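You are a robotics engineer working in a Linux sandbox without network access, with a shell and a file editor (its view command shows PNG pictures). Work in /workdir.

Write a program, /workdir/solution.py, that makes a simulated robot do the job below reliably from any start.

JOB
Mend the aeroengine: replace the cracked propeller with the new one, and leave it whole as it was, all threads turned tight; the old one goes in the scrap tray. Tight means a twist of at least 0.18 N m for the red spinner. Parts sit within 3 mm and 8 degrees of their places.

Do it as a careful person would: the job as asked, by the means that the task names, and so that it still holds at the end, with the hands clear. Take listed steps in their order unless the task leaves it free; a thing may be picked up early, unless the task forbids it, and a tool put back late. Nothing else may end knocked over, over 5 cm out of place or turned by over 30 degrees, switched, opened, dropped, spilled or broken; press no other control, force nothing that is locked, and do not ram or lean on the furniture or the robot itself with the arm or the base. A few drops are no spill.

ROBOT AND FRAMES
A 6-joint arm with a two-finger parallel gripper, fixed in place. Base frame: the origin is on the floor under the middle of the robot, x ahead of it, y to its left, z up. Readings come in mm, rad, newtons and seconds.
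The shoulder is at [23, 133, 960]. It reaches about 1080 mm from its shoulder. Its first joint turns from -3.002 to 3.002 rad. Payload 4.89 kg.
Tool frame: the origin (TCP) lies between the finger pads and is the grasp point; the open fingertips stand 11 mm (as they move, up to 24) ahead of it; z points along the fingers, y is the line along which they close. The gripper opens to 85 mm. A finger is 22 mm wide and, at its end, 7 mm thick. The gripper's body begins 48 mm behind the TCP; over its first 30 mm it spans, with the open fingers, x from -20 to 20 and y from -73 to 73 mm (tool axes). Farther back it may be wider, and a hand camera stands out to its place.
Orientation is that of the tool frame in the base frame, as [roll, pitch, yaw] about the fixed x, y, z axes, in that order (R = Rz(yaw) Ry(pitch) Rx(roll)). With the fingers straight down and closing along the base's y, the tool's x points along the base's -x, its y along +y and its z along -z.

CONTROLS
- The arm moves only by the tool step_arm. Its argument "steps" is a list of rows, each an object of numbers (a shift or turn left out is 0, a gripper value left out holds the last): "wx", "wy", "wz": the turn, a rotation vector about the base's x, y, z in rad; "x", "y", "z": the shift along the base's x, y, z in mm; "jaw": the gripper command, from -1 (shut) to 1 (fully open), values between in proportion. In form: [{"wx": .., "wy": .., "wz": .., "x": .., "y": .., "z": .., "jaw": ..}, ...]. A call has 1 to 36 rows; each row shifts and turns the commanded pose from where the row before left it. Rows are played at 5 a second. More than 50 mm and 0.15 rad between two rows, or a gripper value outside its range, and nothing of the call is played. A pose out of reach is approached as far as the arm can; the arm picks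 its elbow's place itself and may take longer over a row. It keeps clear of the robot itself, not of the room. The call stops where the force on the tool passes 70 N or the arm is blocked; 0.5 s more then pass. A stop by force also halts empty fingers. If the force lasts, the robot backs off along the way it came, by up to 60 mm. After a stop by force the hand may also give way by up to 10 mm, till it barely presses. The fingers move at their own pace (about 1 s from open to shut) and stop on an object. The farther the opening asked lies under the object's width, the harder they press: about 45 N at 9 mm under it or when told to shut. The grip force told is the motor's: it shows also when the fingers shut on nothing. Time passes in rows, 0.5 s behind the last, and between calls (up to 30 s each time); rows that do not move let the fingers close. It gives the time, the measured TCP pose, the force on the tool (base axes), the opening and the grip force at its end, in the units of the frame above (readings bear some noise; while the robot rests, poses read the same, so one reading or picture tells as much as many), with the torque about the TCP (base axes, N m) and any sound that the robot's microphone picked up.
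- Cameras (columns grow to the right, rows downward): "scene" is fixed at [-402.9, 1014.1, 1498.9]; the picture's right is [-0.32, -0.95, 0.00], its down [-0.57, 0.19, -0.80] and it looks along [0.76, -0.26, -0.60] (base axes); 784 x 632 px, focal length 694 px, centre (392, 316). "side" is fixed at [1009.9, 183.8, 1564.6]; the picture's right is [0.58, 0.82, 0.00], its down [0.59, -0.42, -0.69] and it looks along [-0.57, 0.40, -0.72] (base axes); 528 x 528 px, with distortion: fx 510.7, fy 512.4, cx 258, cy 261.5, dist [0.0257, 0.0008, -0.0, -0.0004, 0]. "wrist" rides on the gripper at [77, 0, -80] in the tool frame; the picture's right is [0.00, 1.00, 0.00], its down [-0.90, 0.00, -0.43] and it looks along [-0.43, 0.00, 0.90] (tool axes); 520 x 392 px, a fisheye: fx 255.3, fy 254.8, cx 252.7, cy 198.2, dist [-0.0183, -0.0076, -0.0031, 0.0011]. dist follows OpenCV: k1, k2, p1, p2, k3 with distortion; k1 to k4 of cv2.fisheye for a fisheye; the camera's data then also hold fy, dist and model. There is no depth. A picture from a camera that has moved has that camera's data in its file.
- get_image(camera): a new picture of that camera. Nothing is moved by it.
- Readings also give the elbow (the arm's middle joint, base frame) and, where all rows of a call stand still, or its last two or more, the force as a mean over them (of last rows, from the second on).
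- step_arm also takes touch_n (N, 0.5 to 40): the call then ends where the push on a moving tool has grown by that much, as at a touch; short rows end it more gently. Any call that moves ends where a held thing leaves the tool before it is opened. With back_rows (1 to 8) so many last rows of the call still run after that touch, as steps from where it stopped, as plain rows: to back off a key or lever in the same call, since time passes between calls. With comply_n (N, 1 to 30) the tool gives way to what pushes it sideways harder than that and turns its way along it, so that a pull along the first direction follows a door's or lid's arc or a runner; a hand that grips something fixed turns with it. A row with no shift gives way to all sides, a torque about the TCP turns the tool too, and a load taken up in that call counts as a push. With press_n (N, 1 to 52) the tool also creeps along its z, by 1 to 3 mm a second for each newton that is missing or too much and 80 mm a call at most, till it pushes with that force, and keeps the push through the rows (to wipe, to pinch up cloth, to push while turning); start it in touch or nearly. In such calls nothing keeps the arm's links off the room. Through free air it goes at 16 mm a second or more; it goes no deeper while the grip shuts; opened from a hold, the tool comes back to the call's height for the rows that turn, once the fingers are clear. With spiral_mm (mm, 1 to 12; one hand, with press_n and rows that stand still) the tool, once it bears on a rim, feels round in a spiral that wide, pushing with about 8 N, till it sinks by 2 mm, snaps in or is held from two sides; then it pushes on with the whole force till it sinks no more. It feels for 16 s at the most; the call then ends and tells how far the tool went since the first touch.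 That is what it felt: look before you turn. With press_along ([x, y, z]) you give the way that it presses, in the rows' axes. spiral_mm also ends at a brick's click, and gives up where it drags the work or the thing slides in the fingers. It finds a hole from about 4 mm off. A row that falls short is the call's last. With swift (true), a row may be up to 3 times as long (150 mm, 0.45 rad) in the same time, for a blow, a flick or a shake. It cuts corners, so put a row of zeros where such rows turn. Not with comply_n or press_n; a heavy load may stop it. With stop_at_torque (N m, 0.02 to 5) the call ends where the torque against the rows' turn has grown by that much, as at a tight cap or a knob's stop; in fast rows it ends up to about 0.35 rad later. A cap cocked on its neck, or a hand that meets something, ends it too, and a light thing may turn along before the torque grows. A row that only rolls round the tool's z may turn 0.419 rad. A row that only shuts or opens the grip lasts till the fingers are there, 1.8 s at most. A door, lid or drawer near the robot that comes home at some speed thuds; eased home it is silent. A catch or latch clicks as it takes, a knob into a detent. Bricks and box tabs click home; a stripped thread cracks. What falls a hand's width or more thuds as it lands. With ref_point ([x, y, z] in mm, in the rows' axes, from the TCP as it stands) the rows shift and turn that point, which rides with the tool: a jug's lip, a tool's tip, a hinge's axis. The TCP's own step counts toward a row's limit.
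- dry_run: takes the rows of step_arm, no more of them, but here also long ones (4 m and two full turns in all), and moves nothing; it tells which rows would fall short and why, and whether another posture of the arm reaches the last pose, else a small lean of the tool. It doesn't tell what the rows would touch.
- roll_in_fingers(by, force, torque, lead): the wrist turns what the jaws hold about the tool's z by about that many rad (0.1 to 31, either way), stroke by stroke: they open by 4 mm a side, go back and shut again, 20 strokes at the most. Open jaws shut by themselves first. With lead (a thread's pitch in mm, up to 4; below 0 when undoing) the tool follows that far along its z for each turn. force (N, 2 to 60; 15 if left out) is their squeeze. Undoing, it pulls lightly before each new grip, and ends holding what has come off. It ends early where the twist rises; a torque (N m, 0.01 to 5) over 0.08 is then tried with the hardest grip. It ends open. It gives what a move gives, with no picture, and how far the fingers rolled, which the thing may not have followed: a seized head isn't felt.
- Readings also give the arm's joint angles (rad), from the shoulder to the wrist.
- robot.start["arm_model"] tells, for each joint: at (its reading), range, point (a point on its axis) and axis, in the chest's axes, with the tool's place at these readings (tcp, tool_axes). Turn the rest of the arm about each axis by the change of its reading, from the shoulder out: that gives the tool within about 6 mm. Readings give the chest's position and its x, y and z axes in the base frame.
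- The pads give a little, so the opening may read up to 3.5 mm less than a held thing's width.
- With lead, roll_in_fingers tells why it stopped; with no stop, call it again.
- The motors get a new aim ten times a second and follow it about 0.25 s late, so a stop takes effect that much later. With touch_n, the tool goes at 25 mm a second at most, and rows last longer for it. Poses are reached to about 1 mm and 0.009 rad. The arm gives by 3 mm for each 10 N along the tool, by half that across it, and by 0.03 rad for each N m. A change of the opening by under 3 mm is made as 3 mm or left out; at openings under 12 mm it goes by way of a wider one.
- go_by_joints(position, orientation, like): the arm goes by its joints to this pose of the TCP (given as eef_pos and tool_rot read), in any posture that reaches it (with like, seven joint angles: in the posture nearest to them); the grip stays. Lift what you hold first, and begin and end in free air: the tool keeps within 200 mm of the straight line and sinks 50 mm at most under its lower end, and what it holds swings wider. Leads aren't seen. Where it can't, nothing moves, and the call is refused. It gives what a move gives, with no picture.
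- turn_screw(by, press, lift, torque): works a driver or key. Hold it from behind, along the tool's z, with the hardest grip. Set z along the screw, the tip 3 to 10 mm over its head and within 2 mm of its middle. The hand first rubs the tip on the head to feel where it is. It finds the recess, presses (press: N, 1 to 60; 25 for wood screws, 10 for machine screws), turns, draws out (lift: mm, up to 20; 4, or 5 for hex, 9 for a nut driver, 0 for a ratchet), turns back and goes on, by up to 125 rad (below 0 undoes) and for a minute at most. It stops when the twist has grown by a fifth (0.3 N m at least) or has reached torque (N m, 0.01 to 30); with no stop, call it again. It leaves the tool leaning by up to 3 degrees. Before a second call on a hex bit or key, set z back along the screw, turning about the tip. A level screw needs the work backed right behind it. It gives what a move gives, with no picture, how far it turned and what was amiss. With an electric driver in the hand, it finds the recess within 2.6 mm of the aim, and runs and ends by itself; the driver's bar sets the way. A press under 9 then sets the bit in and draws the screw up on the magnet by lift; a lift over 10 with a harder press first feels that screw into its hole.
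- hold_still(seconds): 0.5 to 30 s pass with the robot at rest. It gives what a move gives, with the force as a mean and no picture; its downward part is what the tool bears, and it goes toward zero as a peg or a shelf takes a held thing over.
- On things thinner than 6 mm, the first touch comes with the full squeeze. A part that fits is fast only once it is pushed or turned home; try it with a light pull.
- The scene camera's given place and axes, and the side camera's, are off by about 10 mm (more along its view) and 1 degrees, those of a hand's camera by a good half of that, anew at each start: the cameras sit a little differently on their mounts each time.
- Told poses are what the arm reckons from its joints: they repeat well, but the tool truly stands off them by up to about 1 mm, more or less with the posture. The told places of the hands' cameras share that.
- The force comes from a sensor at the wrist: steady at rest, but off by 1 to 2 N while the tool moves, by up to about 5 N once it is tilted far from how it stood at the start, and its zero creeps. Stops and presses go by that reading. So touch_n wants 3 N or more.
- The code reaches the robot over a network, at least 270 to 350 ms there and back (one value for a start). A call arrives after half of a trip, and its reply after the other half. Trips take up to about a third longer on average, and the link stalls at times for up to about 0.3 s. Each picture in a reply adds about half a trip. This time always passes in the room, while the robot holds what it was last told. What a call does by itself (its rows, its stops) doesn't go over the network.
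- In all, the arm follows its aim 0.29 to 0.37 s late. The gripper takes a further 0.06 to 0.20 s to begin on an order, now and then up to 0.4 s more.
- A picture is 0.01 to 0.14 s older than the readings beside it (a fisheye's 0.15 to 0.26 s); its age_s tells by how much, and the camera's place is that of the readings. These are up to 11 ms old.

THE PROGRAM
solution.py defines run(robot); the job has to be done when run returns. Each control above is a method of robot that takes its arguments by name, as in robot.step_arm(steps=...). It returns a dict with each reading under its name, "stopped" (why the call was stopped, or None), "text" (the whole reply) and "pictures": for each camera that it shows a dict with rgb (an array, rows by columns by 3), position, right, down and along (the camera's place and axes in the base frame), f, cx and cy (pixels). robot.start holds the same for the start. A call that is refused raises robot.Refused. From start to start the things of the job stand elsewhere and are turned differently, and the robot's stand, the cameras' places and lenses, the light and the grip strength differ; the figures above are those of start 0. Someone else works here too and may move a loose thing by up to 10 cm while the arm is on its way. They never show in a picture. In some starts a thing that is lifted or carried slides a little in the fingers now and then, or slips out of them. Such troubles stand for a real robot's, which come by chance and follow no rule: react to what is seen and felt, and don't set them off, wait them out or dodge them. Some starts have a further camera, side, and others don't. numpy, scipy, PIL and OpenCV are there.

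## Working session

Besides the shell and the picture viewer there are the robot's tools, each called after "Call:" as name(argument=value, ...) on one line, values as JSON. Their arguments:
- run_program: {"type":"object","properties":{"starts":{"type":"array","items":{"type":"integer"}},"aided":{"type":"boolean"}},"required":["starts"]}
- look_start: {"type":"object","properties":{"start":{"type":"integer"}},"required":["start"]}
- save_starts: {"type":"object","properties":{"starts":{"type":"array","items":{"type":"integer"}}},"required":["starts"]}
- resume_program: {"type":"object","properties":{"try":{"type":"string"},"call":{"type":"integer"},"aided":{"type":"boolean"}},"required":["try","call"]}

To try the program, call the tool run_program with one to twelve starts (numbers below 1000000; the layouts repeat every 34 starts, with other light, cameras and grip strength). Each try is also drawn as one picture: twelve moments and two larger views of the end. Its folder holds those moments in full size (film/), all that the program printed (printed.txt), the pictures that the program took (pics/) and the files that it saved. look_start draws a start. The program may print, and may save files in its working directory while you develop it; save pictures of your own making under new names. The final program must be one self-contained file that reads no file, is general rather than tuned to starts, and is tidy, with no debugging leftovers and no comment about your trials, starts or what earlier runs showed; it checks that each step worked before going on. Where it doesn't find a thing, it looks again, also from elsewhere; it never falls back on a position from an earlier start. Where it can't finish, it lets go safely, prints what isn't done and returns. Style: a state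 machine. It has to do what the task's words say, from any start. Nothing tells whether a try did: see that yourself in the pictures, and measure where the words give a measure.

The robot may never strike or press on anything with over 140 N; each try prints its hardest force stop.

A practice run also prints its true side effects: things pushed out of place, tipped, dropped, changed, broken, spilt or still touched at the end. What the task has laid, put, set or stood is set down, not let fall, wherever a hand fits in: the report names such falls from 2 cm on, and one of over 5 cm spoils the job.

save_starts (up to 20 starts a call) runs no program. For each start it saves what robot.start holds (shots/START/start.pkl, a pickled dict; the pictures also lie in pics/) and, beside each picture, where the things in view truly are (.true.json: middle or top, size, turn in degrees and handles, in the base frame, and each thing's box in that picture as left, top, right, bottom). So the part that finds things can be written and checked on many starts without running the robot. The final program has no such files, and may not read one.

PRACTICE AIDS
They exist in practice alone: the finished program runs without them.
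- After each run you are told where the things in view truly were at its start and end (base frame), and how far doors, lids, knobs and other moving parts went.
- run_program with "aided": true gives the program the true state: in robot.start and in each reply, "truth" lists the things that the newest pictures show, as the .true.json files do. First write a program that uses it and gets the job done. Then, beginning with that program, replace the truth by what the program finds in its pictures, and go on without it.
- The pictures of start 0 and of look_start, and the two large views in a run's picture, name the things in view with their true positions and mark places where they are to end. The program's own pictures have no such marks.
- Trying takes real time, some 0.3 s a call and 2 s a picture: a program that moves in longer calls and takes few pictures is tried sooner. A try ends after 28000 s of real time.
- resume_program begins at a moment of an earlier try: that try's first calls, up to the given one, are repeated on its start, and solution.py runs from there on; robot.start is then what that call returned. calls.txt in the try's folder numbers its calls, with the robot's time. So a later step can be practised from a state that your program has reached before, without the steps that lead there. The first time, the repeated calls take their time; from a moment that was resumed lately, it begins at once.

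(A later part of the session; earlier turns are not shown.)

View /tmp/plate_sheet.png

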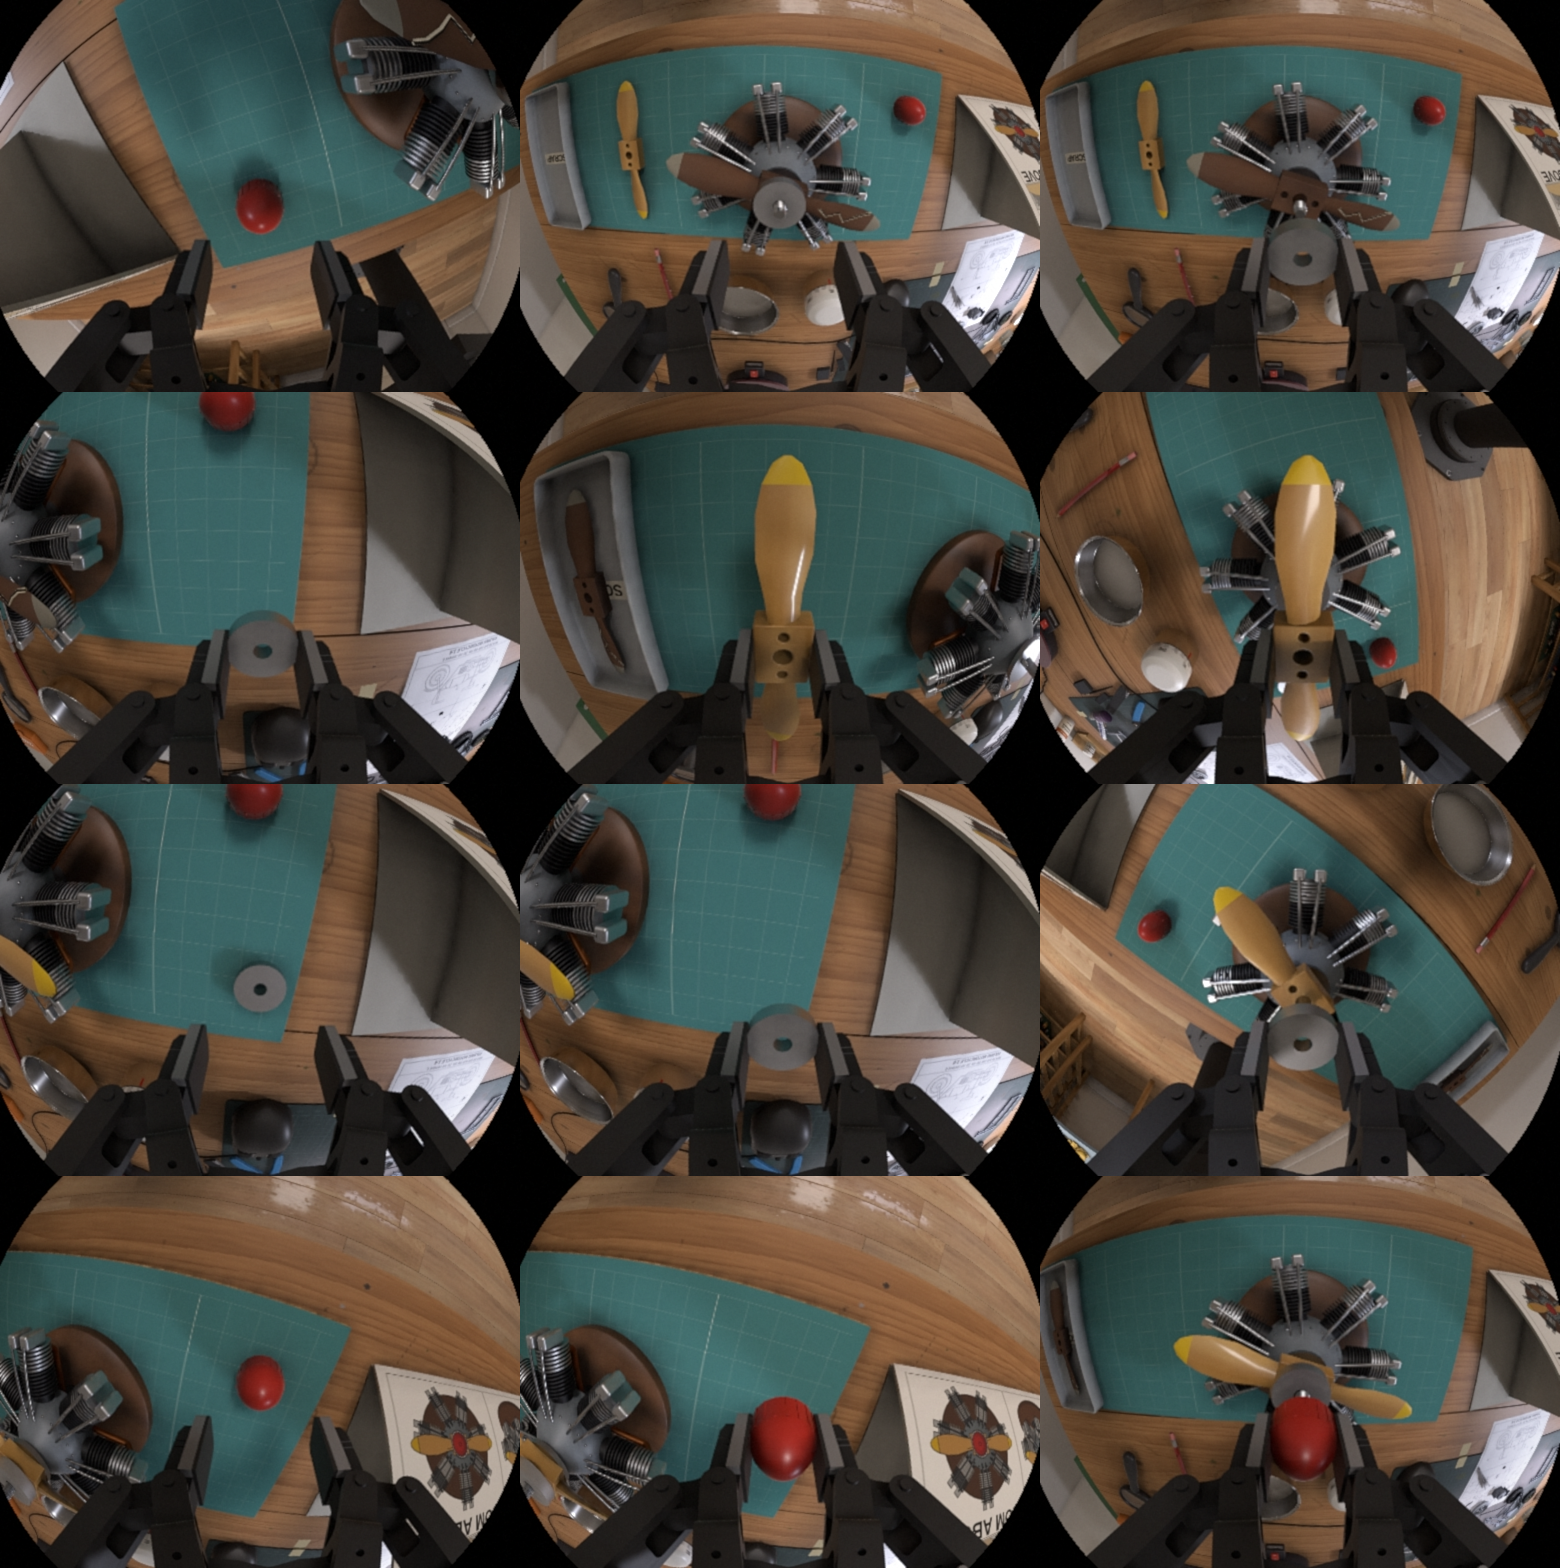

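```bash
cd /workdir && for d in runs/065_* runs/066_*; do cmp -s $d/solution.py solution.py || echo "differs $d"; done; ls -d runs/065_* runs/066_* | wc -l; grep -H -v "^Done" runs/065_*/printed.txt runs/066_*/printed.txt; grep -h -o "bore [0-9.]*" runs/065_*/printed.txt runs/066_*/printed.txt | sort | sed -n '1p;$p'; grep -l "^Done" runs/065_*/printed.txt runs/066_*/printed.txt | wc -l
```

```text
24
runs/065_start2054/printed.txt:Trouble in grasp: the part slipped out of the fingers.
runs/065_start2057/printed.txt:Trouble in grasp: the fingers missed the new propeller.
runs/065_start2082/printed.txt:Trouble in grasp: the part slipped out of the fingers.
runs/066_start3016/printed.txt:Trouble in grasp: the part slipped out of the fingers.
bore 0.30
bore 0.48
24
```

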